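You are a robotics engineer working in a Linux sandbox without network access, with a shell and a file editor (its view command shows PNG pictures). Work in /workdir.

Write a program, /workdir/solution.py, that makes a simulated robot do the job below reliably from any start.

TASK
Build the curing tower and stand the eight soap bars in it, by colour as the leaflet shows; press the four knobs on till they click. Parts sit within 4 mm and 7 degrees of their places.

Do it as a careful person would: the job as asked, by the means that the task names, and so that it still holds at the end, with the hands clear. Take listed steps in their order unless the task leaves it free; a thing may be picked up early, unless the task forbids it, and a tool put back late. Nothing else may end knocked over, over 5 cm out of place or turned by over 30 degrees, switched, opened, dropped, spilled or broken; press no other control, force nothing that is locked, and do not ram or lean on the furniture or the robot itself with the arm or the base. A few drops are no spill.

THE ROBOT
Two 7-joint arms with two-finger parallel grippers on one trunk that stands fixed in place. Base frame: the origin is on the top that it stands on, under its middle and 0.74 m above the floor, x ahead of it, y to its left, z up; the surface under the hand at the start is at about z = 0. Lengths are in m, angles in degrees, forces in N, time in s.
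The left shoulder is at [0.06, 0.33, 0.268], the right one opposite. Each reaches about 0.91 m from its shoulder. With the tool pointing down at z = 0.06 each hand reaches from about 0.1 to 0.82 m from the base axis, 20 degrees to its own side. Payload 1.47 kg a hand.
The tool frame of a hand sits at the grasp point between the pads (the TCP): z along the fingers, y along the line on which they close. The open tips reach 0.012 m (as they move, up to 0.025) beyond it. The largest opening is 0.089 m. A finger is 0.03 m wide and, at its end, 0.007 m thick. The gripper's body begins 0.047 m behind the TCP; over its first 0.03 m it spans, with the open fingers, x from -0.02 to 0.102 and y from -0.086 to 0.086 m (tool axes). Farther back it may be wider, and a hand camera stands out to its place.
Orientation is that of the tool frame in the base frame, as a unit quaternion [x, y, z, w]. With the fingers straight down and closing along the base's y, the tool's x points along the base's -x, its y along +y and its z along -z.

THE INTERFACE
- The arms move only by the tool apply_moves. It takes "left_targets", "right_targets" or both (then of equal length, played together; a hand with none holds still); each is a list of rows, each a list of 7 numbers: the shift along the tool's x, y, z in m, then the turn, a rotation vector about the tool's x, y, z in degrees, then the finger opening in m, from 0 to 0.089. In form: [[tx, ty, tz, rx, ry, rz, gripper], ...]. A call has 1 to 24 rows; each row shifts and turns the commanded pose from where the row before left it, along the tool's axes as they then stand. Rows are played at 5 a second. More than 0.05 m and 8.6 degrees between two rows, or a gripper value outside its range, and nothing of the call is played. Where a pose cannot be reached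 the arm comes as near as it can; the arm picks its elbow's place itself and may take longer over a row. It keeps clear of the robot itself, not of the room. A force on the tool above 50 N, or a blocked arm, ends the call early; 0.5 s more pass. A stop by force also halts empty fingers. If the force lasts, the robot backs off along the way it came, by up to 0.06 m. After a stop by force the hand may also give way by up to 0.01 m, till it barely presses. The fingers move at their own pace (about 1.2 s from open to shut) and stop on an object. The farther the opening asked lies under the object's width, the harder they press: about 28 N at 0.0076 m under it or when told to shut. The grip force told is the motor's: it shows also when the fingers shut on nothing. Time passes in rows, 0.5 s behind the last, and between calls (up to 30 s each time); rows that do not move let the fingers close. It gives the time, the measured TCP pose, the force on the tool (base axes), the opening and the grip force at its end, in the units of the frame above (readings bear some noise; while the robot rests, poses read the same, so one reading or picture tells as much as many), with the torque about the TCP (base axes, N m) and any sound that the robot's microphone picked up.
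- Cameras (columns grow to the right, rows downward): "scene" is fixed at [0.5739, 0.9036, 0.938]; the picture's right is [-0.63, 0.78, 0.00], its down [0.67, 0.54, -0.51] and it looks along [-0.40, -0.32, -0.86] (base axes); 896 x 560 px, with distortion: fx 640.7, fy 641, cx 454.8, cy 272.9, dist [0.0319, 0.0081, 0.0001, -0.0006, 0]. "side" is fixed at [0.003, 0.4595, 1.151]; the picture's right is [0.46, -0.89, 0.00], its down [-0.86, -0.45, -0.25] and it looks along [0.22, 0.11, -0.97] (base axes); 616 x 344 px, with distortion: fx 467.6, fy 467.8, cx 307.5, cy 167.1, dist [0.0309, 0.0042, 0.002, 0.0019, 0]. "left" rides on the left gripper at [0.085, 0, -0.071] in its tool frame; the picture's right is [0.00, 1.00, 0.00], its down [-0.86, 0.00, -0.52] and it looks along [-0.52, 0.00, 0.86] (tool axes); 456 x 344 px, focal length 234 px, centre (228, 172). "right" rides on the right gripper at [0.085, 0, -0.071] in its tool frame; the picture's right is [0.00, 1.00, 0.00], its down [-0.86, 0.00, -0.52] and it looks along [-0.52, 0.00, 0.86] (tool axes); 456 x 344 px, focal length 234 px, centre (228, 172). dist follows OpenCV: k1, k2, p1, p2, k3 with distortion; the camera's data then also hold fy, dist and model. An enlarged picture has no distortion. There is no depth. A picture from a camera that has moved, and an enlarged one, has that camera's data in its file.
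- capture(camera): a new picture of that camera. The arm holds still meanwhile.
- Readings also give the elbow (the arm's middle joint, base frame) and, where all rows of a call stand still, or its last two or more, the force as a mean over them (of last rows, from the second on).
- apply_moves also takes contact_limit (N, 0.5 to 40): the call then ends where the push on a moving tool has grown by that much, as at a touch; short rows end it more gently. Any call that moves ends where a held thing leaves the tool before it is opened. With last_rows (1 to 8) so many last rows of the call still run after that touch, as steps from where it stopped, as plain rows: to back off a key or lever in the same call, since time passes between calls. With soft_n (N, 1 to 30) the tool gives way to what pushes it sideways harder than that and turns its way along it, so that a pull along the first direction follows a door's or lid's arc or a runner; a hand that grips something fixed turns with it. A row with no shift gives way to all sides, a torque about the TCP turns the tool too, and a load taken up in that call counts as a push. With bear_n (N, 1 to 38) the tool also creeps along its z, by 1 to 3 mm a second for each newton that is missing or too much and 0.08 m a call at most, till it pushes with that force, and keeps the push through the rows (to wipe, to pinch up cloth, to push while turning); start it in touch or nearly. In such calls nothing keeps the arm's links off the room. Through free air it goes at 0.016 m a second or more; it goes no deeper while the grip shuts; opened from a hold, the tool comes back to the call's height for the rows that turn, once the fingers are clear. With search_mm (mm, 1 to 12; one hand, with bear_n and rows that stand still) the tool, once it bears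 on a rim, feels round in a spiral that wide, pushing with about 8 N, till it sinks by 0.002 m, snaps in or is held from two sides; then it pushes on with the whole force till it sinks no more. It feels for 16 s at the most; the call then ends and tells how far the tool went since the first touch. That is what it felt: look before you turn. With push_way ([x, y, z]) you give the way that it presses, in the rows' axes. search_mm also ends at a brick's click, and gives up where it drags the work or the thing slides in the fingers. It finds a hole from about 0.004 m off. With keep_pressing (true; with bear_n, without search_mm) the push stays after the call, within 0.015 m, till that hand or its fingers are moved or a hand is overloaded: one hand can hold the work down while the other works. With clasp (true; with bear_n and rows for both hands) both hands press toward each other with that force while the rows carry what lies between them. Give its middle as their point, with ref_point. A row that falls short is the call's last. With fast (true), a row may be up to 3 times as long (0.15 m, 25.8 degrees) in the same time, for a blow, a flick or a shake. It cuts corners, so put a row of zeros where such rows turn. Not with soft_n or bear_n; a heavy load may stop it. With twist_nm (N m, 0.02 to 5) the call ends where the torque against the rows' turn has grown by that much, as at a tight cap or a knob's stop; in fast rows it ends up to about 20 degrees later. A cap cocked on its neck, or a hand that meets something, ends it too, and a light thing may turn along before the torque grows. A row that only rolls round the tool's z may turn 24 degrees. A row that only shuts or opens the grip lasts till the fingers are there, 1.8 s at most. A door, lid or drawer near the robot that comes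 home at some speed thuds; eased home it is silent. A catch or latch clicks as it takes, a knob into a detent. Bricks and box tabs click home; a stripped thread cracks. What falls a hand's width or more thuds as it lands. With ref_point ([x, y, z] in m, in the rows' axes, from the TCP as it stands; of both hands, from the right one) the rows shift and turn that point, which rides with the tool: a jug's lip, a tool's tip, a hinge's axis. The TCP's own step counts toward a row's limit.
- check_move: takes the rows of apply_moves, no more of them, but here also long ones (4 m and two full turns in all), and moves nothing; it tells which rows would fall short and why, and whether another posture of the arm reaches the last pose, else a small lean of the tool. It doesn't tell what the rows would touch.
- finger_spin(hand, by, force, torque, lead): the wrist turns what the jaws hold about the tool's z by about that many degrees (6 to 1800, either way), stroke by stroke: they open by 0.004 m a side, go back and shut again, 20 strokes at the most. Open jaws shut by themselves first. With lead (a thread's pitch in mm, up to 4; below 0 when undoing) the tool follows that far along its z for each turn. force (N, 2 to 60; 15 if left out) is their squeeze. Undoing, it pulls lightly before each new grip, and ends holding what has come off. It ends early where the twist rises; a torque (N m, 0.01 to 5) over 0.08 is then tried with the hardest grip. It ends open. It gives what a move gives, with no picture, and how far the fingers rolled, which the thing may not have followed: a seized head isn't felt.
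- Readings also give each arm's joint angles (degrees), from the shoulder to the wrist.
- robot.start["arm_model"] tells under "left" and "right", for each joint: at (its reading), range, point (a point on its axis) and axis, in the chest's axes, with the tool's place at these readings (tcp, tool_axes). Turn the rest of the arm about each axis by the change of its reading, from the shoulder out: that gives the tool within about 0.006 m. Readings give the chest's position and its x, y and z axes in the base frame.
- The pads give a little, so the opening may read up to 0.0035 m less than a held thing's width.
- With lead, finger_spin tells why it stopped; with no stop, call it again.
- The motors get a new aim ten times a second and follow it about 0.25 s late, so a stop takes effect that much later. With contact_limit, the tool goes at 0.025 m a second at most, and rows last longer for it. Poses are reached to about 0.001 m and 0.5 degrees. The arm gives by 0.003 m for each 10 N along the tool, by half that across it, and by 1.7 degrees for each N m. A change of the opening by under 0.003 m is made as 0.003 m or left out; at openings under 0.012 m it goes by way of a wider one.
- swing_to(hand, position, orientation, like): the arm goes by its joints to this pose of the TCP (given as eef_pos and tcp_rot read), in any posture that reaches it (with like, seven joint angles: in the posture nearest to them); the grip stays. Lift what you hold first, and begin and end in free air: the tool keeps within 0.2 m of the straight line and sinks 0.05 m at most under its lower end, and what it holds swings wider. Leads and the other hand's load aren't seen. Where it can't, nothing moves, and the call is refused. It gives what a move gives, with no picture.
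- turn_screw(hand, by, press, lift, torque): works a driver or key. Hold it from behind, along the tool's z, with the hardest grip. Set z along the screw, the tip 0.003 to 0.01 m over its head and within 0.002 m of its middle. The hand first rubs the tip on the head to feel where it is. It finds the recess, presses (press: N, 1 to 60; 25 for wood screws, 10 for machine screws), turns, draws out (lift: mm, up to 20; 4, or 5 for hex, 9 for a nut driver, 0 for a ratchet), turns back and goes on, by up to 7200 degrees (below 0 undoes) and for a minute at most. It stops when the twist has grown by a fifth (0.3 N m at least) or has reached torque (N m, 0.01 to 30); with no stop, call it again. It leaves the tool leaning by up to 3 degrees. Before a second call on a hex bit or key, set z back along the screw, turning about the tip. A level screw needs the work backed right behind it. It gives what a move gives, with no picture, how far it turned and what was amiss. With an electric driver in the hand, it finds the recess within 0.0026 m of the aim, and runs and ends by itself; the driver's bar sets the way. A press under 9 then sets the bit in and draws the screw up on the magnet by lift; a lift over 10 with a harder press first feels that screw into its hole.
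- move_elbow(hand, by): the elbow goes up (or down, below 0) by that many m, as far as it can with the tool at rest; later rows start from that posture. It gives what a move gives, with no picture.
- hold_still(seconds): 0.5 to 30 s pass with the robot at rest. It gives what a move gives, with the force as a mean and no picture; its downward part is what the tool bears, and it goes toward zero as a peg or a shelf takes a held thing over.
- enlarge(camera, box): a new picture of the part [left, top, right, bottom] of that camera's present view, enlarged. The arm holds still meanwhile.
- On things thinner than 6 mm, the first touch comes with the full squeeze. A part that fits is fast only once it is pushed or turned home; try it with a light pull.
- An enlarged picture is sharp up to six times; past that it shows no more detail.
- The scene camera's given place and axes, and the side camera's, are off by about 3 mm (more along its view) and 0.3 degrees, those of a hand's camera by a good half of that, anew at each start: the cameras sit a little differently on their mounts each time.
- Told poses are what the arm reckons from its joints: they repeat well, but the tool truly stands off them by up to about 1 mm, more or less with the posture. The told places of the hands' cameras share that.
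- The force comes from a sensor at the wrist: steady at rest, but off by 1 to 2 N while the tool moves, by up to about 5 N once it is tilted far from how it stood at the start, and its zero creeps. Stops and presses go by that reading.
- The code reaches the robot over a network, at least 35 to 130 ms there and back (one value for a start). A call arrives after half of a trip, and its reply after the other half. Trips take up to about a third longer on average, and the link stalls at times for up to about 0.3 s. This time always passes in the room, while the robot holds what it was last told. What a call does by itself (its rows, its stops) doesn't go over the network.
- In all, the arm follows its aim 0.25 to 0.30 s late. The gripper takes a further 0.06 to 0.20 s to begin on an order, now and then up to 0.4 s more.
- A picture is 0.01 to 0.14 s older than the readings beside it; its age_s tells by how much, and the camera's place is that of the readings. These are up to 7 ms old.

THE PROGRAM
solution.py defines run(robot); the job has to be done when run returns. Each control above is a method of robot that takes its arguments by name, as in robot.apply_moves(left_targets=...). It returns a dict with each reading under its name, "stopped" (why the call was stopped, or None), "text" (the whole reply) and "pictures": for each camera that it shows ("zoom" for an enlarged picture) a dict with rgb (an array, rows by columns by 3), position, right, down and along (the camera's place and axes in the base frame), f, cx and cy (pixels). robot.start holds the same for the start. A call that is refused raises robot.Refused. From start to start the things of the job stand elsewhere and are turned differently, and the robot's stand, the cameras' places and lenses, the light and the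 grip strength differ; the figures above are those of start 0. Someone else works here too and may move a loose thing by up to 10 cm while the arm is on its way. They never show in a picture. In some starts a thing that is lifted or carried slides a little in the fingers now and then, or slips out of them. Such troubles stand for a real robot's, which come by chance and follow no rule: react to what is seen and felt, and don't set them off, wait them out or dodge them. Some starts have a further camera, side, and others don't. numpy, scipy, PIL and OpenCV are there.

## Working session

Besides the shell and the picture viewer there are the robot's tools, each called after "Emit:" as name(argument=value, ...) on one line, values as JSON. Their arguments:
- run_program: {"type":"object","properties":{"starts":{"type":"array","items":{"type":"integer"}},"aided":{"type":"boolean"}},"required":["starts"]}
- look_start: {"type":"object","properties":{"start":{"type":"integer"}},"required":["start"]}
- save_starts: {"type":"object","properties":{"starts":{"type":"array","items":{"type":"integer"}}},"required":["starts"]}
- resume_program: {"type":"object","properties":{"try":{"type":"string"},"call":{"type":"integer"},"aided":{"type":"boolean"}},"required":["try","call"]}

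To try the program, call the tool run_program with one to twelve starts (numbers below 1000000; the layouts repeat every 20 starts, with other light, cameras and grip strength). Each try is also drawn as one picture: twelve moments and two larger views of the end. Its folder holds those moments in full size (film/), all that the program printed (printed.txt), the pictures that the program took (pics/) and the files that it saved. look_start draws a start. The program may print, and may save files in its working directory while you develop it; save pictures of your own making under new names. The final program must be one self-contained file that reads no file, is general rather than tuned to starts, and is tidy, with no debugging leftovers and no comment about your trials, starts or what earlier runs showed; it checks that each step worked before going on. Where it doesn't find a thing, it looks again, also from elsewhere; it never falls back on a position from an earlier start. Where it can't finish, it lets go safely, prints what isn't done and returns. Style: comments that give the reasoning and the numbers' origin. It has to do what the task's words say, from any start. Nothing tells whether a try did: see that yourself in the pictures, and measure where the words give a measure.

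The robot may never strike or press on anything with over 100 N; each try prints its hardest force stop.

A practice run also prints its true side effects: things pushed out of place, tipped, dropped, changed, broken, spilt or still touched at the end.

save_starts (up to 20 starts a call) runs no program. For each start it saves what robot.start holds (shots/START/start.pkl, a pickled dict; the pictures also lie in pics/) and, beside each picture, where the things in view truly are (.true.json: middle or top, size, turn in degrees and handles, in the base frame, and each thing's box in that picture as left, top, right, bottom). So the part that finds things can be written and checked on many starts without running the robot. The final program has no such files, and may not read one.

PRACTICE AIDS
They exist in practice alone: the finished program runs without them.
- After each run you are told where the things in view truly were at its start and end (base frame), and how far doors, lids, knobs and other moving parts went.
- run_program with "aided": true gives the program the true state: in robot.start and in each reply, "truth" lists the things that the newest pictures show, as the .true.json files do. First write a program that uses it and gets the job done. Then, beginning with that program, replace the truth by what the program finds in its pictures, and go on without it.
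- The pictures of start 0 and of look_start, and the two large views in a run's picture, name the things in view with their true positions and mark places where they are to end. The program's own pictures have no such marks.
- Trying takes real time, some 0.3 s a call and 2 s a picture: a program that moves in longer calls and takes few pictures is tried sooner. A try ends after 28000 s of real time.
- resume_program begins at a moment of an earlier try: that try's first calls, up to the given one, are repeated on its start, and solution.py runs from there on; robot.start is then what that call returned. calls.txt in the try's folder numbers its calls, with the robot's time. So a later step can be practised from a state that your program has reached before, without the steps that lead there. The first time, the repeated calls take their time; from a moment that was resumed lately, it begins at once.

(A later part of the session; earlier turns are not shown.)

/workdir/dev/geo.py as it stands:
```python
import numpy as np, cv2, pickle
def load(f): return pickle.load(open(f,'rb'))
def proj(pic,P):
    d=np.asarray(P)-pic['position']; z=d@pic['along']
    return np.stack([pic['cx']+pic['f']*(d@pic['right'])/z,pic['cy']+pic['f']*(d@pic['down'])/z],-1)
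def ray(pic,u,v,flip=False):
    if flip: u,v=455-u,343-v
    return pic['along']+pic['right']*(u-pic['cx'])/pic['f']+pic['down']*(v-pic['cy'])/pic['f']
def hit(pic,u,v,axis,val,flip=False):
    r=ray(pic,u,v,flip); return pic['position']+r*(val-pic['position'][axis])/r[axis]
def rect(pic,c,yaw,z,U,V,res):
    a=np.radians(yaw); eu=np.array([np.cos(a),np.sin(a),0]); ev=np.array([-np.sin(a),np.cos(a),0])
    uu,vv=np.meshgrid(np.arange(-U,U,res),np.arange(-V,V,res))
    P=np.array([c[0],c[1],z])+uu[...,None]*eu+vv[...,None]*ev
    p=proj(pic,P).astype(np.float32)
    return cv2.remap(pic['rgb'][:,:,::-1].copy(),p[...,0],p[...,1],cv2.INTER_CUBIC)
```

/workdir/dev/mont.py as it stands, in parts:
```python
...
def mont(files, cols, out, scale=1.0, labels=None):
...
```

Emit:
run_program(starts=[30,31,32,33,34,35,36,37,38,39], aided=true)

```text
start 30: the program ran to its end; ended at 26 s after 19 calls; force stops 0; side effects: none; picture: runs/008_start30/film.png
truly, at the start (base frame, m): tower base middle [0.221, 0.296, 0.017], turned -87.0 degrees; slatted shelf middle [0.363, 0.283, 0.019], turned -90.0 degrees; tower post middle [0.233, 0.11, 0.066], turned -94.0 degrees; tower post middle [0.229, 0.058, 0.066], turned -94.0 degrees; tower post middle [0.225, 0.007, 0.066], turned -94.0 degrees; tower post middle [0.221, -0.045, 0.066], turned -94.0 degrees; purple soap bar middle [0.113, 0.445, 0.024], turned -109.0 degrees; green soap bar middle [0.26, 0.471, 0.024], turned 92.0 degrees; green soap bar middle [0.093, 0.589, 0.024], turned -12.0 degrees; purple soap bar middle [0.345, 0.575, 0.024], turned 11.0 degrees; yellow soap bar middle [0.189, 0.529, 0.024], turned -83.0 degrees; pink soap bar middle [0.266, 0.565, 0.024], turned 164.0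 degrees; pink soap bar middle [0.192, 0.571, 0.024], turned -88.0 degrees; yellow soap bar middle [0.345, 0.45, 0.024], turned 97.0 degrees; post knob middle [0.118, 0.16, 0.012], turned -9.0 degrees; post knob middle [0.008, 0.135, 0.012], turned 67.0 degrees
truly, at the end (base frame, m): tower base middle [0.221, 0.296, 0.017], turned -87.0 degrees; slatted shelf middle [0.363, 0.283, 0.019], turned -90.0 degrees; tower post middle [0.233, 0.11, 0.066], turned -94.0 degrees; tower post middle [0.229, 0.058, 0.066], turned -94.0 degrees; tower post middle [0.225, 0.007, 0.066], turned -94.0 degrees; tower post middle [0.221, -0.045, 0.066], turned -94.0 degrees; purple soap bar middle [0.113, 0.445, 0.024], turned -109.0 degrees; green soap bar middle [0.26, 0.471, 0.024], turned 92.0 degrees; green soap bar middle [0.093, 0.589, 0.024], turned -12.0 degrees; purple soap bar middle [0.345, 0.575, 0.024], turned 11.0 degrees; yellow soap bar middle [0.189, 0.529, 0.024], turned -83.0 degrees; pink soap bar middle [0.266, 0.565, 0.024], turned 164.0 degrees; pink soap bar middle [0.192, 0.571, 0.024], turned -88.0 degrees; yellow soap bar middle [0.345, 0.45, 0.024], turned 97.0 degrees; post knob middle [0.118, 0.16, 0.012], turned -9.0 degrees; post knob middle [0.008, 0.135, 0.012], turned 67.0 degrees

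start 31: the program ran to its end; ended at 28 s after 19 calls; force stops 0; side effects: none; picture: runs/008_start31/film.png
truly, at the start (base frame, m): tower base middle [0.199, 0.412, 0.017], turned 100.0 degrees; slatted shelf middle [0.391, 0.366, 0.019], turned -80.0 degrees; tower post middle [0.242, 0.23, 0.066], turned -89.0 degrees; tower post middle [0.242, 0.178, 0.066], turned -89.0 degrees; tower post middle [0.243, 0.126, 0.066], turned -89.0 degrees; tower post middle [0.243, 0.074, 0.066], turned -89.0 degrees; purple soap bar middle [0.238, 0.578, 0.024], turned -90.0 degrees; green soap bar middle [0.382, 0.622, 0.024], turned -90.0 degrees; green soap bar middle [0.159, 0.729, 0.024], turned -43.0 degrees; purple soap bar middle [0.292, 0.658, 0.024], turned -89.0 degrees; yellow soap bar middle [0.197, 0.625, 0.024], turned -76.0 degrees; pink soap bar middle [0.338, 0.721, 0.024], turned -36.0 degrees; pink soap bar middle [0.058, 0.627, 0.024], turned 163.0 degrees; yellow soap bar middle [0.352, 0.55, 0.024], turned -34.0 degrees; post knob middle [0.315, 0.196, 0.012], turned -34.0 degrees; post knob middle [0.163, 0.221, 0.012], turned 63.0 degrees
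truly, at the end (base frame, m): tower base middle [0.199, 0.412, 0.017], turned 100.0 degrees; slatted shelf middle [0.391, 0.366, 0.019], turned -80.0 degrees; tower post middle [0.242, 0.23, 0.066], turned -89.0 degrees; tower post middle [0.242, 0.178, 0.066], turned -89.0 degrees; tower post middle [0.243, 0.126, 0.066], turned -89.0 degrees; tower post middle [0.243, 0.074, 0.066], turned -89.0 degrees; purple soap bar middle [0.238, 0.578, 0.024], turned -90.0 degrees; green soap bar middle [0.382, 0.622, 0.024], turned -90.0 degrees; green soap bar middle [0.159, 0.729, 0.024], turned -43.0 degrees; purple soap bar middle [0.292, 0.658, 0.024], turned -89.0 degrees; yellow soap bar middle [0.197, 0.625, 0.024], turned -76.0 degrees; pink soap bar middle [0.338, 0.721, 0.024], turned -36.0 degrees; pink soap bar middle [0.058, 0.627, 0.024], turned 163.0 degrees; yellow soap bar middle [0.352, 0.55, 0.024], turned -34.0 degrees; post knob middle [0.315, 0.196, 0.012], turned -34.0 degrees; post knob middle [0.163, 0.221, 0.012], turned 63.0 degrees

start 32: the program ran to its end; ended at 27 s after 19 calls; force stops 0; side effects: none; picture: runs/008_start32/film.png
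truly, at the start (base frame, m): tower base middle [0.206, 0.305, 0.017], turned -85.0 degrees; slatted shelf middle [0.358, 0.296, 0.019], turned -80.0 degrees; tower post middle [0.257, 0.096, 0.066], turned -90.0 degrees; tower post middle [0.256, 0.044, 0.066], turned -90.0 degrees; tower post middle [0.256, -0.008, 0.066], turned -90.0 degrees; tower post middle [0.256, -0.06, 0.066], turned -90.0 degrees; purple soap bar middle [0.087, 0.431, 0.024], turned -71.0 degrees; green soap bar middle [0.399, 0.538, 0.024], turned -141.0 degrees; green soap bar middle [0.119, 0.521, 0.024], turned -72.0 degrees; purple soap bar middle [0.292, 0.538, 0.024], turned 146.0 degrees; yellow soap bar middle [0.221, 0.52, 0.024], turned -108.0 degrees; pink soap bar middle [0.323, 0.614, 0.024], turned 0.0 degrees; pink soap bar middle [0.188, 0.579, 0.024], turned -90.0 degrees; yellow soap bar middle [0.372, 0.458, 0.024], turned 95.0 degrees; post knob middle [0.2, 0.04, 0.012], turned 158.0 degrees; post knob middle [0.102, 0.223, 0.012], turned -101.0 degrees
truly, at the end (base frame, m): tower base middle [0.206, 0.305, 0.017], turned -85.0 degrees; slatted shelf middle [0.358, 0.296, 0.019], turned -80.0 degrees; tower post middle [0.257, 0.096, 0.066], turned -90.0 degrees; tower post middle [0.256, 0.044, 0.066], turned -90.0 degrees; tower post middle [0.256, -0.008, 0.066], turned -90.0 degrees; tower post middle [0.256, -0.06, 0.066], turned -90.0 degrees; purple soap bar middle [0.087, 0.431, 0.024], turned -71.0 degrees; green soap bar middle [0.399, 0.538, 0.024], turned -141.0 degrees; green soap bar middle [0.119, 0.521, 0.024], turned -72.0 degrees; purple soap bar middle [0.292, 0.538, 0.024], turned 146.0 degrees; yellow soap bar middle [0.221, 0.52,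 0.024], turned -108.0 degrees; pink soap bar middle [0.323, 0.614, 0.024], turned 0.0 degrees; pink soap bar middle [0.188, 0.579, 0.024], turned -90.0 degrees; yellow soap bar middle [0.372, 0.458, 0.024], turned 95.0 degrees; post knob middle [0.2, 0.04, 0.012], turned 158.0 degrees; post knob middle [0.102, 0.223, 0.012], turned -101.0 degrees

start 33: the program ran to its end; ended at 26 s after 19 calls; force stops 0; side effects: none; picture: runs/008_start33/film.png
truly, at the start (base frame, m): tower base middle [0.215, 0.3, 0.017], turned -90.0 degrees; slatted shelf middle [0.367, 0.306, 0.019], turned -95.0 degrees; tower post middle [0.237, 0.121, 0.066], turned -113.0 degrees; tower post middle [0.217, 0.073, 0.066], turned -113.0 degrees; tower post middle [0.197, 0.025, 0.066], turned -113.0 degrees; tower post middle [0.176, -0.023, 0.066], turned -113.0 degrees; purple soap bar middle [0.04, 0.481, 0.024], turned 4.0 degrees; green soap bar middle [0.255, 0.556, 0.024], turned 179.0 degrees; green soap bar middle [0.111, 0.535, 0.024], turned -101.0 degrees; purple soap bar middle [0.395, 0.598, 0.024], turned 96.0 degrees; yellow soap bar middle [0.188, 0.492, 0.024], turned -85.0 degrees; pink soap bar middle [0.339, 0.523, 0.024], turned -89.0 degrees; pink soap bar middle [0.12, 0.588, 0.024], turned -96.0 degrees; yellow soap bar middle [0.263, 0.473, 0.024], turned -96.0 degrees; post knob middle [0.026, 0.176, 0.012], turned 1.0 degrees; post knob middle [0.346, 0.068, 0.012], turned 163.0 degrees
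truly, at the end (base frame, m): tower base middle [0.215, 0.3, 0.017], turned -90.0 degrees; slatted shelf middle [0.367, 0.306, 0.019], turned -95.0 degrees; tower post middle [0.237, 0.121, 0.066], turned -113.0 degrees; tower post middle [0.217, 0.073, 0.066], turned -113.0 degrees; tower post middle [0.197, 0.025, 0.066], turned -113.0 degrees; tower post middle [0.176, -0.023, 0.066], turned -113.0 degrees; purple soap bar middle [0.04, 0.481, 0.024], turned 4.0 degrees; green soap bar middle [0.255, 0.556, 0.024], turned 179.0 degrees; green soap bar middle [0.111, 0.535, 0.024], turned -101.0 degrees; purple soap bar middle [0.395, 0.598, 0.024], turned 96.0 degrees; yellow soap bar middle [0.188, 0.492, 0.024], turned -85.0 degrees; pink soap bar middle [0.339, 0.523, 0.024], turned -89.0 degrees; pink soap bar middle [0.12, 0.588, 0.024], turned -96.0 degrees; yellow soap bar middle [0.263, 0.473, 0.024], turned -96.0 degrees; post knob middle [-0.041, 0.064, 0.012], turned -172.0 degrees; post knob middle [0.026, 0.176, 0.012], turned 1.0 degrees

start 34: the program ran to its end; ended at 29 s after 19 calls; force stops 0; side effects: none; picture: runs/008_start34/film.png
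truly, at the start (base frame, m): tower base middle [0.215, 0.5, 0.017], turned -90.0 degrees; slatted shelf middle [0.356, 0.508, 0.019], turned -84.0 degrees; tower post middle [0.246, 0.321, 0.066], turned -90.0 degrees; tower post middle [0.246, 0.269, 0.066], turned -90.0 degrees; tower post middle [0.246, 0.217, 0.066], turned -90.0 degrees; tower post middle [0.246, 0.165, 0.066], turned -90.0 degrees; purple soap bar middle [0.063, 0.57, 0.024], turned 87.0 degrees; green soap bar middle [0.404, 0.689, 0.024], turned 91.0 degrees; green soap bar middle [0.13, 0.794, 0.024], turned -6.0 degrees; purple soap bar middle [0.358, 0.785, 0.024], turned -79.0 degrees; yellow soap bar middle [0.108, 0.685, 0.024], turned -58.0 degrees; pink soap bar middle [0.281, 0.751, 0.024], turned -122.0 degrees; pink soap bar middle [0.066, 0.757, 0.024], turned -72.0 degrees; yellow soap bar middle [0.202, 0.696, 0.024], turned -80.0 degrees; post knob middle [0.307, 0.282, 0.012], turned -15.0 degrees; post knob middle [0.446, 0.317, 0.012], turned -169.0 degrees
truly, at the end (base frame, m): tower base middle [0.215, 0.5, 0.017], turned -90.0 degrees; slatted shelf middle [0.356, 0.508, 0.019], turned -84.0 degrees; tower post middle [0.246, 0.321, 0.066], turned -90.0 degrees; tower post middle [0.246, 0.269, 0.066], turned -90.0 degrees; tower post middle [0.246, 0.217, 0.066], turned -90.0 degrees; tower post middle [0.246, 0.165, 0.066], turned -90.0 degrees; purple soap bar middle [0.063, 0.57, 0.024], turned 87.0 degrees; green soap bar middle [0.404, 0.689, 0.024], turned 91.0 degrees; green soap bar middle [0.13, 0.794, 0.024], turned -6.0 degrees; purple soap bar middle [0.358, 0.785, 0.024], turned -79.0 degrees; yellow soap bar middle [0.108, 0.685, 0.024], turned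 -58.0 degrees; pink soap bar middle [0.281, 0.751, 0.024], turned -122.0 degrees; pink soap bar middle [0.066, 0.757, 0.024], turned -72.0 degrees; yellow soap bar middle [0.202, 0.696, 0.024], turned -80.0 degrees; post knob middle [0.307, 0.282, 0.012], turned -15.0 degrees; post knob middle [0.446, 0.317, 0.012], turned -169.0 degrees

start 35: the program ran to its end; ended at 27 s after 19 calls; force stops 0; side effects: none; picture: runs/008_start35/film.png
truly, at the start (base frame, m): tower base middle [0.214, 0.197, 0.017], turned -87.0 degrees; slatted shelf middle [0.348, 0.148, 0.019], turned -87.0 degrees; tower post middle [0.123, -0.007, 0.066], turned -63.0 degrees; tower post middle [0.146, -0.054, 0.066], turned -63.0 degrees; tower post middle [0.169, -0.1, 0.066], turned -63.0 degrees; tower post middle [0.193, -0.147, 0.066], turned -63.0 degrees; purple soap bar middle [0.183, 0.363, 0.024], turned -92.0 degrees; green soap bar middle [0.389, 0.35, 0.024], turned -1.0 degrees; green soap bar middle [0.109, 0.544, 0.024], turned 92.0 degrees; purple soap bar middle [0.328, 0.468, 0.024], turned -80.0 degrees; yellow soap bar middle [0.116, 0.415, 0.024], turned -106.0 degrees; pink soap bar middle [0.257, 0.539, 0.024], turned -77.0 degrees; pink soap bar middle [0.219, 0.492, 0.024], turned -94.0 degrees; yellow soap bar middle [0.284, 0.417, 0.024], turned 88.0 degrees; post knob middle [0.297, -0.018, 0.012], turned -95.0 degrees; post knob middle [0.12, 0.184, 0.012], turned -74.0 degrees
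truly, at the end (base frame, m): tower base middle [0.214, 0.197, 0.017], turned -87.0 degrees; slatted shelf middle [0.348, 0.148, 0.019], turned -87.0 degrees; tower post middle [0.123, -0.007, 0.066], turned -63.0 degrees; tower post middle [0.146, -0.054, 0.066], turned -63.0 degrees; tower post middle [0.169, -0.1, 0.066], turned -63.0 degrees; tower post middle [0.193, -0.147, 0.066], turned -63.0 degrees; purple soap bar middle [0.183, 0.363, 0.024], turned -92.0 degrees; green soap bar middle [0.389, 0.35, 0.024], turned -1.0 degrees; green soap bar middle [0.109, 0.544, 0.024], turned 92.0 degrees; purple soap bar middle [0.328, 0.468, 0.024], turned -80.0 degrees; yellow soap bar middle [0.116, 0.415, 0.024], turned -106.0 degrees; pink soap bar middle [0.257, 0.539, 0.024], turned -77.0 degrees; pink soap bar middle [0.219, 0.492, 0.024], turned -94.0 degrees; yellow soap bar middle [0.284, 0.417, 0.024], turned 88.0 degrees; post knob middle [0.297, -0.018, 0.012], turned -95.0 degrees; post knob middle [0.12, 0.184, 0.012], turned -74.0 degrees

start 36: the program ran to its end; ended at 28 s after 19 calls; force stops 0; side effects: none; picture: runs/008_start36/film.png
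truly, at the start (base frame, m): tower base middle [0.215, 0.4, 0.017], turned -90.0 degrees; slatted shelf middle [0.348, 0.409, 0.019], turned -81.0 degrees; tower post middle [0.275, 0.219, 0.066], turned -97.0 degrees; tower post middle [0.268, 0.167, 0.066], turned -97.0 degrees; tower post middle [0.261, 0.116, 0.066], turned -97.0 degrees; tower post middle [0.255, 0.064, 0.066], turned -97.0 degrees; purple soap bar middle [0.192, 0.567, 0.024], turned 89.0 degrees; green soap bar middle [0.355, 0.628, 0.024], turned -76.0 degrees; green soap bar middle [0.086, 0.687, 0.024], turned -159.0 degrees; purple soap bar middle [0.335, 0.679, 0.024], turned -84.0 degrees; yellow soap bar middle [0.101, 0.534, 0.024], turned 86.0 degrees; pink soap bar middle [0.335, 0.731, 0.024], turned -88.0 degrees; pink soap bar middle [0.169, 0.716, 0.024], turned -94.0 degrees; yellow soap bar middle [0.209, 0.613, 0.024], turned -98.0 degrees; post knob middle [0.157, 0.202, 0.012], turned -92.0 degrees; post knob middle [0.371, 0.101, 0.012], turned 63.0 degrees
truly, at the end (base frame, m): tower base middle [0.215, 0.4, 0.017], turned -90.0 degrees; slatted shelf middle [0.348, 0.409, 0.019], turned -81.0 degrees; tower post middle [0.275, 0.219, 0.066], turned -97.0 degrees; tower post middle [0.268, 0.167, 0.066], turned -97.0 degrees; tower post middle [0.261, 0.116, 0.066], turned -97.0 degrees; tower post middle [0.255, 0.064, 0.066], turned -97.0 degrees; purple soap bar middle [0.192, 0.567, 0.024], turned 89.0 degrees; green soap bar middle [0.355, 0.628, 0.024], turned -76.0 degrees; green soap bar middle [0.086, 0.687, 0.024], turned -159.0 degrees; purple soap bar middle [0.335, 0.679, 0.024], turned -84.0 degrees; yellow soap bar middle [0.101, 0.534, 0.024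], turned 86.0 degrees; pink soap bar middle [0.335, 0.731, 0.024], turned -88.0 degrees; pink soap bar middle [0.169, 0.716, 0.024], turned -94.0 degrees; yellow soap bar middle [0.209, 0.613, 0.024], turned -98.0 degrees; post knob middle [0.157, 0.202, 0.012], turned -92.0 degrees; post knob middle [0.371, 0.101, 0.012], turned 63.0 degrees

start 37: the program ran to its end; ended at 28 s after 19 calls; force stops 0; side effects: none; picture: runs/008_start37/film.png
truly, at the start (base frame, m): tower base middle [0.205, 0.297, 0.017], turned -87.0 degrees; slatted shelf middle [0.341, 0.273, 0.019], turned -96.0 degrees; tower post middle [0.218, 0.12, 0.066], turned -85.0 degrees; tower post middle [0.223, 0.069, 0.066], turned -85.0 degrees; tower post middle [0.227, 0.017, 0.066], turned -85.0 degrees; tower post middle [0.232, -0.035, 0.066], turned -85.0 degrees; purple soap bar middle [0.027, 0.47, 0.024], turned 6.0 degrees; green soap bar middle [0.389, 0.51, 0.024], turned -61.0 degrees; green soap bar middle [0.209, 0.636, 0.024], turned 85.0 degrees; purple soap bar middle [0.162, 0.473, 0.024], turned -93.0 degrees; yellow soap bar middle [0.188, 0.534, 0.024], turned -74.0 degrees; pink soap bar middle [0.343, 0.606, 0.024], turned -155.0 degrees; pink soap bar middle [0.063, 0.58, 0.024], turned -118.0 degrees; yellow soap bar middle [0.299, 0.483, 0.024], turned 110.0 degrees; post knob middle [0.38, 0.447, 0.012], turned 78.0 degrees; post knob middle [0.395, 0.007, 0.012], turned 45.0 degrees
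truly, at the end (base frame, m): tower base middle [0.205, 0.297, 0.017], turned -87.0 degrees; slatted shelf middle [0.341, 0.273, 0.019], turned -96.0 degrees; tower post middle [0.218, 0.12, 0.066], turned -85.0 degrees; tower post middle [0.223, 0.069, 0.066], turned -85.0 degrees; tower post middle [0.227, 0.017, 0.066], turned -85.0 degrees; tower post middle [0.232, -0.035, 0.066], turned -85.0 degrees; purple soap bar middle [0.027, 0.47, 0.024], turned 6.0 degrees; green soap bar middle [0.389, 0.51, 0.024], turned -61.0 degrees; green soap bar middle [0.209, 0.636, 0.024], turned 85.0 degrees; purple soap bar middle [0.162, 0.473, 0.024], turned -93.0 degrees; yellow soap bar middle [0.188, 0.534, 0.024], turned -74.0 degrees; pink soap bar middle [0.343, 0.606, 0.024], turned -155.0 degrees; pink soap bar middle [0.063, 0.58, 0.024], turned -118.0 degrees; yellow soap bar middle [0.299, 0.483, 0.024], turned 110.0 degrees; post knob middle [0.38, 0.447, 0.012], turned 78.0 degrees; post knob middle [0.395, 0.007, 0.012], turned 45.0 degrees

start 38: the program ran to its end; ended at 27 s after 19 calls; force stops 0; side effects: none; picture: runs/008_start38/film.png
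truly, at the start (base frame, m): tower base middle [0.123, 0.578, 0.017], turned -175.0 degrees; slatted shelf middle [0.351, 0.491, 0.019], turned -98.0 degrees; tower post middle [0.245, 0.315, 0.066], turned -77.0 degrees; tower post middle [0.256, 0.265, 0.066], turned -77.0 degrees; tower post middle [0.268, 0.214, 0.066], turned -77.0 degrees; tower post middle [0.28, 0.163, 0.066], turned -77.0 degrees; purple soap bar middle [0.232, 0.677, 0.024], turned -75.0 degrees; green soap bar middle [0.376, 0.706, 0.024], turned -121.0 degrees; green soap bar middle [0.108, 0.768, 0.024], turned -70.0 degrees; purple soap bar middle [0.392, 0.777, 0.024], turned -93.0 degrees; yellow soap bar middle [0.127, 0.71, 0.024], turned -100.0 degrees; pink soap bar middle [0.312, 0.793, 0.024], turned -157.0 degrees; pink soap bar middle [0.187, 0.763, 0.024], turned -95.0 degrees; yellow soap bar middle [0.344, 0.654, 0.024], turned 88.0 degrees; post knob middle [0.13, 0.484, 0.012], turned 136.0 degrees; post knob middle [0.159, 0.299, 0.012], turned 97.0 degrees
truly, at the end (base frame, m): tower base middle [0.123, 0.578, 0.017], turned -175.0 degrees; slatted shelf middle [0.351, 0.491, 0.019], turned -98.0 degrees; tower post middle [0.245, 0.315, 0.066], turned -77.0 degrees; tower post middle [0.256, 0.265, 0.066], turned -77.0 degrees; tower post middle [0.268, 0.214, 0.066], turned -77.0 degrees; tower post middle [0.28, 0.163, 0.066], turned -77.0 degrees; purple soap bar middle [0.232, 0.677, 0.024], turned -75.0 degrees; green soap bar middle [0.376, 0.706, 0.024], turned -121.0 degrees; green soap bar middle [0.108, 0.768, 0.024], turned -70.0 degrees; purple soap bar middle [0.392, 0.777, 0.024], turned -93.0 degrees; yellow soap bar middle [0.127, 0.71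, 0.024], turned -100.0 degrees; pink soap bar middle [0.312, 0.793, 0.024], turned -157.0 degrees; pink soap bar middle [0.187, 0.763, 0.024], turned -95.0 degrees; yellow soap bar middle [0.344, 0.654, 0.024], turned 88.0 degrees; post knob middle [0.13, 0.484, 0.012], turned 136.0 degrees; post knob middle [0.159, 0.299, 0.012], turned 97.0 degrees

start 39: the program ran to its end; ended at 27 s after 19 calls; force stops 0; side effects: none; picture: runs/008_start39/film.png
truly, at the start (base frame, m): tower base middle [0.215, 0.4, 0.017], turned -90.0 degrees; slatted shelf middle [0.402, 0.298, 0.019], turned -93.0 degrees; tower post middle [0.233, 0.213, 0.066], turned -84.0 degrees; tower post middle [0.238, 0.161, 0.066], turned -84.0 degrees; tower post middle [0.244, 0.11, 0.066], turned -84.0 degrees; tower post middle [0.25, 0.058, 0.066], turned -84.0 degrees; purple soap bar middle [0.021, 0.614, 0.024], turned -119.0 degrees; green soap bar middle [0.385, 0.591, 0.024], turned -70.0 degrees; green soap bar middle [0.12, 0.73, 0.024], turned 46.0 degrees; purple soap bar middle [0.254, 0.73, 0.024], turned 87.0 degrees; yellow soap bar middle [0.133, 0.593, 0.024], turned -114.0 degrees; pink soap bar middle [0.46, 0.687, 0.024], turned -21.0 degrees; pink soap bar middle [0.207, 0.678, 0.024], turned -78.0 degrees; yellow soap bar middle [0.288, 0.589, 0.024], turned -97.0 degrees; post knob middle [0.089, 0.511, 0.012], turned 66.0 degrees; post knob middle [0.074, 0.127, 0.012], turned 77.0 degrees
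truly, at the end (base frame, m): tower base middle [0.215, 0.4, 0.017], turned -90.0 degrees; slatted shelf middle [0.402, 0.298, 0.019], turned -93.0 degrees; tower post middle [0.233, 0.213, 0.066], turned -84.0 degrees; tower post middle [0.238, 0.161, 0.066], turned -84.0 degrees; tower post middle [0.244, 0.11, 0.066], turned -84.0 degrees; tower post middle [0.25, 0.058, 0.066], turned -84.0 degrees; purple soap bar middle [0.021, 0.614, 0.024], turned -119.0 degrees; green soap bar middle [0.385, 0.591, 0.024], turned -70.0 degrees; green soap bar middle [0.12, 0.73, 0.024], turned 46.0 degrees; purple soap bar middle [0.254, 0.73, 0.024], turned 87.0 degrees; yellow soap bar middle [0.133, 0.593, 0.024], turned -114.0 degrees; pink soap bar middle [0.46, 0.687, 0.024], turned -21.0 degrees; pink soap bar middle [0.207, 0.678, 0.024], turned -78.0 degrees; yellow soap bar middle [0.288, 0.589, 0.024], turned -97.0 degrees; post knob middle [0.089, 0.511, 0.012], turned 66.0 degrees; post knob middle [0.074, 0.127, 0.012], turned 77.0 degrees
```

```bash
cd /workdir
python3 - <<'E'
import sys,glob; sys.path.insert(0,'dev')
from geo import *; from mont import mont
ims=[]
for i in range(20,40):
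    p=load(glob.glob(f'runs/*_start{i}/L3.pkl')[0]); ims.append(cv2.rotate(p['rgb'][90:,:,::-1].copy(),cv2.ROTATE_180))
mont(ims,4,'dev/v.png',0.9,list(range(20,40)))
E
```

```text
(no output)
```

View /workdir/dev/v.png

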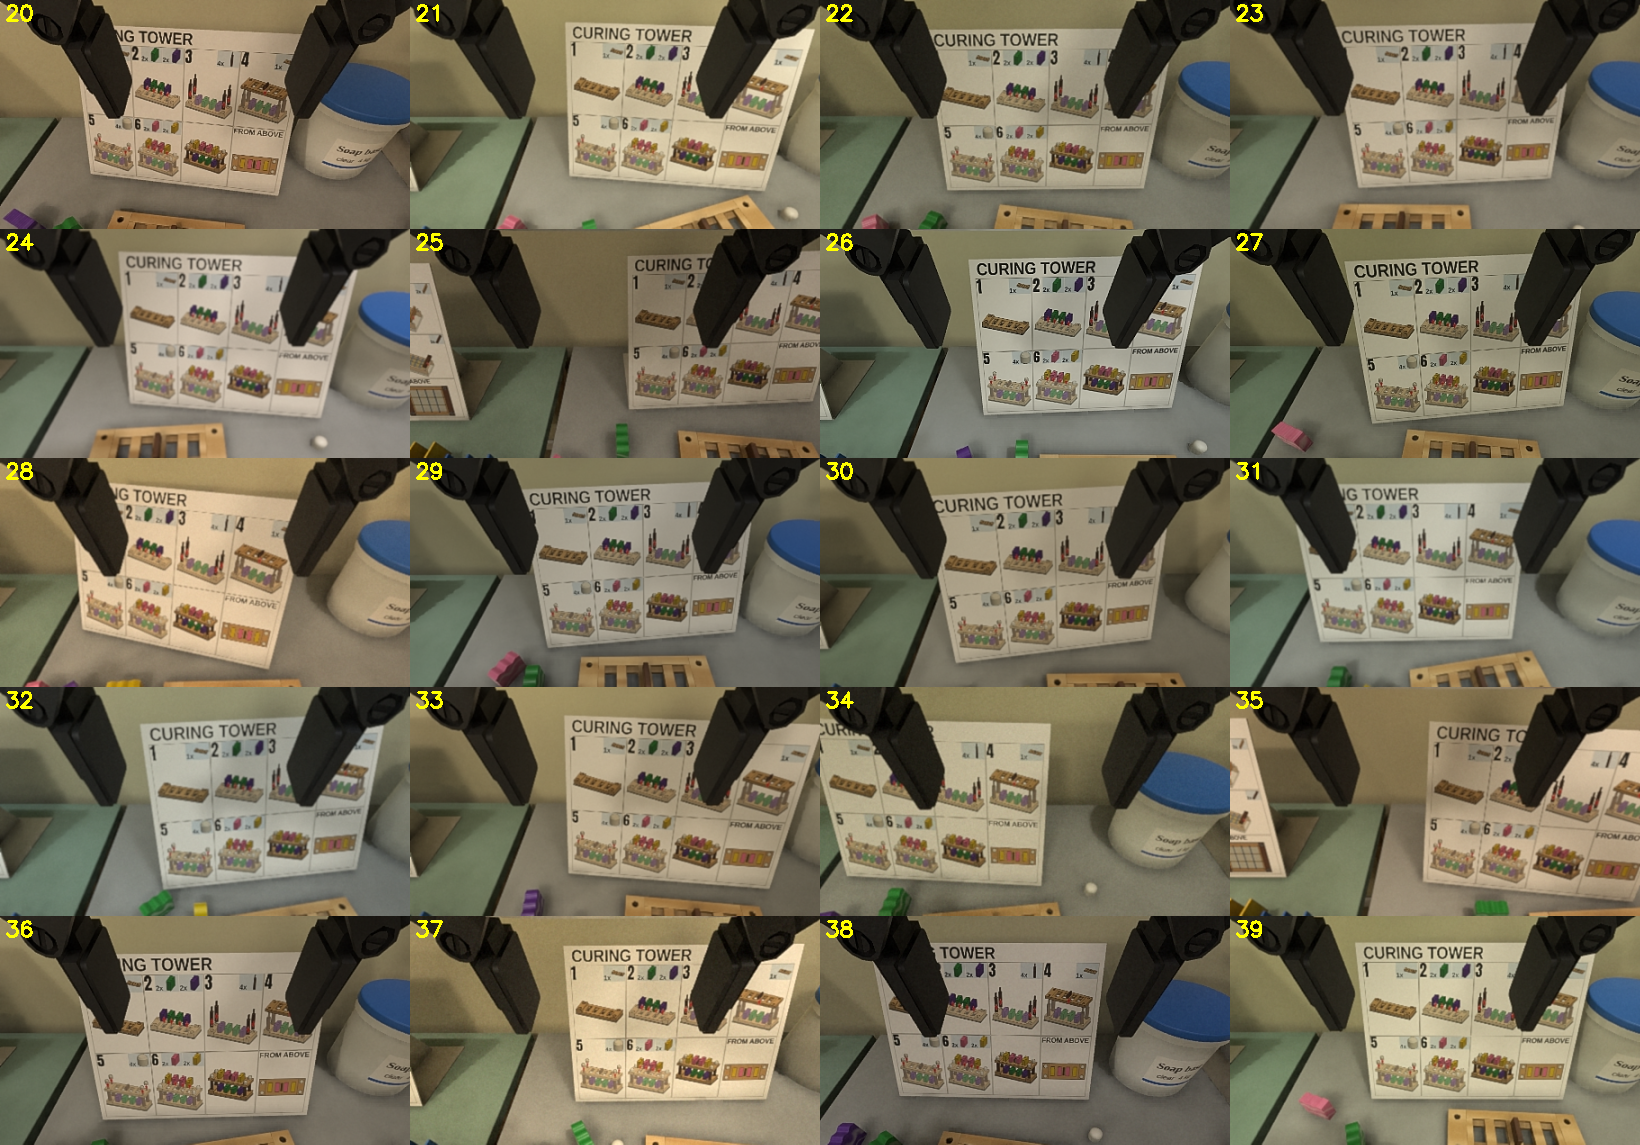

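```bash
cd /workdir
mkdir -p src; cat > build.sh <<'E'
#!/bin/bash
cd /workdir; python3 - "$@" <<'P'
import glob,sys
txt='\n\n\n'.join(open(f).read().strip('\n') for f in sorted(glob.glob('src/*.py')))+'\n'
open('dev/sol.py','w').write(txt)
if len(sys.argv)>1:
    open('solution.py','w').write(txt+''.join('\n\n'+open(f).read() for f in sys.argv[1:] if f!='final'))
P
E
chmod +x build.sh
cat > src/a_head.py <<'E'
"""Builds the soap curing tower."""
import itertools
from dataclasses import dataclass, field
from functools import lru_cache

import cv2
import numpy as np
from numpy.linalg import inv, norm
from scipy.spatial import ConvexHull
from scipy.spatial.transform import Rotation

MM = 0.001
X, Y, Z = np.eye(3)
E
cat > src/b_geom.py <<'E'
# ---------------------------------------------------------------- poses and solids
# A pose is a 4 x 4 matrix; lengths are in m and angles in degrees.

def shift(x=0.0, y=0.0, z=0.0):
    pose = np.eye(4)
    pose[:3, 3] = x, y, z
    return pose


def turn(axis, degrees=1.0):
    pose = np.eye(4)
    pose[:3, :3] = Rotation.from_rotvec(np.asarray(axis) * degrees, degrees=True).as_matrix()
    return pose


def carry(pose, points):
    """Points given in the frame of the pose (or of a stack of poses), in its parent's."""
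    points = np.asarray(points)
    if points.ndim == 1:
        return pose[..., :3, :3] @ points + pose[..., :3, 3]
    return points @ np.swapaxes(pose[..., :3, :3], -1, -2) + pose[..., None, :3, 3]


def turn_of(pose):
    """The rotation vector of a pose, in degrees."""
    return Rotation.from_matrix(pose[:3, :3]).as_rotvec(degrees=True)


def tilt_of(pose):
    return np.degrees(np.arccos(np.clip(pose[2, 2], -1, 1)))


def circle(radius, z, centre=(0.0, 0.0), sides=32):
    angle = np.arange(sides) * 2 * np.pi / sides
    return np.c_[centre[0] + radius * np.cos(angle), centre[1] + radius * np.sin(angle),
                 np.full(sides, z)]


class Solid:
    """A convex solid: its corners, its bounding planes and its edges."""

    def __init__(self, points):
        points = np.asarray(points, float)
        hull = ConvexHull(points)
        normals = hull.equations[:, :3]
        self.corners = points[hull.vertices]
        self.planes = np.unique(hull.equations.round(6), axis=0)
        edges = [(*points[np.delete(hull.simplices[i], k)], normals[i], normals[j])
                 for i, neighbours in enumerate(hull.neighbors) for k, j in enumerate(neighbours)
                 if i < j and normals[i] @ normals[j] < 0.99999]
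        # For each edge: its two ends and the normals of its two faces.
        self.edges = np.array(edges)


def box(xs, ys, zs):
    """A box from its extents in mm."""
    return Solid(np.array(list(itertools.product(xs, ys, zs))) * MM)


def lathe(profile, sides=32):
    """A solid of revolution about z from (radius, height) pairs in mm."""
    return Solid(np.vstack([circle(r * MM, z * MM, sides=sides) for r, z in profile]))


class Crowd:
    """Many solids, each with its pose, for distance and line-of-sight tests."""

    def __init__(self, members):
        planes = [solid.planes @ inv(pose) for solid, pose in members]
        self.planes = np.vstack(planes).astype(np.float32)
        self.first = np.cumsum([0] + [len(p) for p in planes[:-1]])

    def _heights(self, points):
        return self.planes[:, :3] @ np.asarray(points, np.float32).T + self.planes[:, 3:]

    def distance(self, points):
        """From each point to the nearest solid; near corners it errs on the small side."""
        heights = self._heights(points.reshape(-1, 3))
        nearest = np.min([part.max(0) for part in np.split(heights, self.first[1:])], axis=0)
        return nearest.reshape(points.shape[:-1])

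    def hides(self, eye, points, margin):
        """Whether a solid, grown by the margin, is in the way from the eye to each point."""
        start, end = self._heights([eye]) - margin, self._heights(points) - margin
        hidden = np.zeros(len(points), bool)
        for a, b in zip(np.split(start, self.first[1:]), np.split(end, self.first[1:])):
            outside = a[:, 0] > 0
            if outside.any():
                crossing = a / np.where(a == b, 1e-9, a - b)
                enters = np.where(b[outside] < 0, crossing[outside], 2).max(0)
                leaves = np.where(b[~outside] > 0, crossing[~outside], 1).min(0, initial=1)
                hidden |= enters < leaves
        return hidden
E
cat > dev/t_dims.py <<'E'
# multi-view edge measurement of the dimensions, with the camera's mounting free
import sys; sys.path.insert(0,'dev')
from sol import *; from geo import load
from scipy.optimize import least_squares
from scipy.ndimage import map_coordinates, gaussian_filter1d
np.set_printoptions(precision=2,suppress=True,linewidth=160)
d='runs/004_start0/'
def cam(p):
    T=np.eye(4); T[:3,:3]=Rotation.from_matrix(np.c_[p['right'],p['down'],p['along']]).as_matrix(); T[:3,3]=p['position']; return T
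def proj(p,C,P):
    Q=carry(inv(C),P); return Q[:,:2]/Q[:,2:]*p['f']+[p['cx'],p['cy']]
def seg(a,b,n): t=np.linspace(.15,.85,n)[:,None]; return np.array(a)*(1-t)+np.array(b)*t, np.tile(np.array(b,float)-a,(n,1))
def model(k,D):
    out=[]
    for su in(1,-1):
        for sv in(1,-1):
            a=np.arange(24)*np.pi/12; out.append((np.c_[su*D['hu']+D['hr']*np.cos(a),sv*D['hv']+D['hr']*np.sin(a),0*a+D['hz']],np.c_[-np.sin(a),np.cos(a),0*a],'hole'))
            out.append((*seg([su*92,sv*D['W'],D['top']],[su*124,sv*D['W'],D['top']],8),'side'))
            out.append((*seg([0,sv*D['W'],D['deck']],[su*85,sv*D['W'],D['deck']],12),'rail'))
        out.append((*seg([su*D['L'],-48,D['top']],[su*D['L'],48,D['top']],14),'end'))
        for c in (D['s1'],D['s2']):
            for e in(1,-1):
                out.append((*seg([su*c+e*D['sw'],-22,D['deck']],[su*c+e*D['sw'],22,D['deck']],10),'slotlong'))
                out.append((*seg([su*c-11,e*D['sl'],D['deck']],[su*c+11,e*D['sl'],D['deck']],5),'slotend'))
    return np.vstack([o[0] for o in out])*MM,np.vstack([o[1] for o in out]),sum([[o[2]]*len(o[0]) for o in out],[])
D0={'base':dict(hu=109,hv=32,hr=10.5,hz=33.3,W=48,L=126,top=34,deck=24,s1=24,s2=66,sw=11.7,sl=28.7),'shelf':dict(hu=109,hv=32,hr=5.5,hz=17.3,W=48,L=126,top=18,deck=18,s1=24,s2=66,sw=11.7,sl=28.7)}
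FREE={'base':['hu','hv','hr','hz','W','L','top','deck','s1','s2','sw','sl'],'shelf':['hu','hv','hr','hz','W','L','deck','s1','s2','sw','sl']}
P0={'base':shift(.215,.5)@turn(Z,90),'shelf':shift(.359,.511)@turn(Z,83)}
V={'base':[d+n for n in('baseA','baseA0','baseA1','baseA2','baseB')]+['runs/002_start0/c0','runs/002_start0/c1'],'shelf':[d+n for n in('shelfA','shelfA0','shelfA1','shelfA2','shelfB')]+['runs/002_start0/c0']}
pics={k:[load(f+'.pkl') for f in v] for k,v in V.items()}
def unpack(x):
    D={k:dict(D0[k]) for k in D0}; i=12
    for k in D:
        for n in FREE[k]: D[k][n]+=x[i]; i+=1
    D['shelf']['top']=D['shelf']['deck']
    return D,{'base':P0['base']@shift(*x[6:8]*MM)@turn(Z,x[8]),'shelf':P0['shelf']@shift(*x[9:11]*MM)@turn(Z,x[11])},shift(*x[:3]*MM)@turn(x[3:6])
x=np.zeros(12+sum(map(len,FREE.values())))
for R in (2.5,1.5,1.0,.7,.7):
    D,T,E=unpack(x); obs=[]
    for k in D:
        P,t,lab=model(k,D[k])
        for p in pics[k]:
            C=cam(p)@E; W=carry(T[k],P); u=proj(p,C,W); tt=proj(p,C,carry(T[k],P+t/norm(t,axis=1)[:,None]*1e-4))-u; n=np.c_[-tt[:,1],tt[:,0]]; n/=norm(n,axis=1)[:,None]
            sc=p['f']/carry(inv(C),W)[:,2]*MM; s=np.linspace(-1,1,41)[None]*(R*sc[:,None]+1)
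            q=u[:,None]+n[:,None]*s[...,None]; im=cv2.GaussianBlur(p['rgb'].astype(np.float32),(0,0),.7)
            g=norm(np.stack([map_coordinates(im[...,c],[q[...,1]+.5*n[:,1:],q[...,0]+.5*n[:,:1]],order=3)-map_coordinates(im[...,c],[q[...,1]-.5*n[:,1:],q[...,0]-.5*n[:,:1]],order=3) for c in range(3)],-1),axis=-1)
            j=g.argmax(1); ok=(j>0)&(j<40)&(g.max(1)>6)&(u>6).all(1)&(u<[450,338]).all(1)
            obs.append((k,p,ok,q[np.arange(len(j)),j][ok],n[ok],sc[ok],np.array(lab)[ok]))
    def res(x):
        D,T,E=unpack(x); M={k:carry(T[k],model(k,D[k])[0]) for k in D}
        return np.concatenate([((proj(p,cam(p)@E,M[k][ok])-q)*n).sum(1)/sc for k,p,ok,q,n,sc,lab in obs]+[x[:3]*.05,x[3:6]*1.0,x[12:]*.05])
    x=least_squares(res,x,loss='cauchy',f_scale=.25).x
D,T,E=unpack(x); print(x[:12]); 
for k in D: print(k,{a:round(float(b),2) for a,b in D[k].items()})
r=res(x); i=0
for k,p,ok,q,n,sc,lab in obs:
    rr=r[i:i+len(q)]; i+=len(q); print(k,len(q),{str(l):round(float(np.median(abs(rr[lab==l]))),2) for l in set(lab)})
E
./build.sh; time python3 dev/t_dims.py
```

```text
[-0.57 -1.08  4.34 -0.16  0.14 -0.22 -0.63  0.95  0.27 -0.75  1.58  0.54]
base {'hu': 107.76, 'hv': 30.92, 'hr': 10.05, 'hz': 33.86, 'W': 47.91, 'L': 125.81, 'top': 34.41, 'deck': 24.51, 's1': 24.02, 's2': 65.88, 'sw': 11.66, 'sl': 28.79}
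shelf {'hu': 107.94, 'hv': 31.09, 'hr': 5.46, 'hz': 15.73, 'W': 48.11, 'L': 125.94, 'top': 16.29, 'deck': 16.29, 's1': 24.04, 's2': 65.93, 'sw': 11.74, 'sl': 28.83}
base 322 {'slotend': 0.07, 'hole': 0.14, 'slotlong': 0.11, 'end': 0.1, 'rail': 0.07, 'side': 0.13}
base 124 {'slotend': 0.05, 'hole': 0.15, 'slotlong': 0.15, 'end': 0.47, 'rail': 0.05, 'side': 0.15}
base 112 {'slotlong': 0.15, 'slotend': 0.08, 'rail': 0.15}
base 124 {'slotend': 0.15, 'hole': 0.3, 'slotlong': 0.2, 'end': 0.29, 'rail': 0.3, 'side': 0.35}
base 182 {'slotend': 0.07, 'hole': 0.34, 'slotlong': 0.12, 'rail': 0.19, 'side': 0.13}
base 324 {'slotend': 0.09, 'hole': 0.17, 'slotlong': 0.38, 'end': 0.12, 'rail': 0.27, 'side': 0.18}
base 249 {'slotend': 0.13, 'hole': 0.12, 'slotlong': 0.06, 'rail': 0.06, 'side': 0.06}
shelf 318 {'slotend': 0.13, 'hole': 0.14, 'slotlong': 0.13, 'end': 0.07, 'rail': 0.1, 'side': 0.07}
shelf 144 {'slotend': 0.05, 'hole': 0.15, 'slotlong': 0.1, 'end': 0.22, 'rail': 0.14, 'side': 0.16}
shelf 131 {'slotlong': 0.1, 'slotend': 0.05, 'rail': 0.14}
shelf 147 {'slotend': 0.05, 'hole': 0.16, 'slotlong': 0.1, 'end': 0.16, 'rail': 0.15, 'side': 0.1}
shelf 206 {'slotend': 0.11, 'hole': 0.13, 'slotlong': 0.13, 'rail': 0.19, 'side': 0.13}
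shelf 322 {'slotend': 0.15, 'hole': 0.21, 'slotlong': 0.31, 'end': 0.11, 'rail': 0.2, 'side': 0.15}
real	0m15.273s
user	0m18.125s
sys	0m0.300s
```

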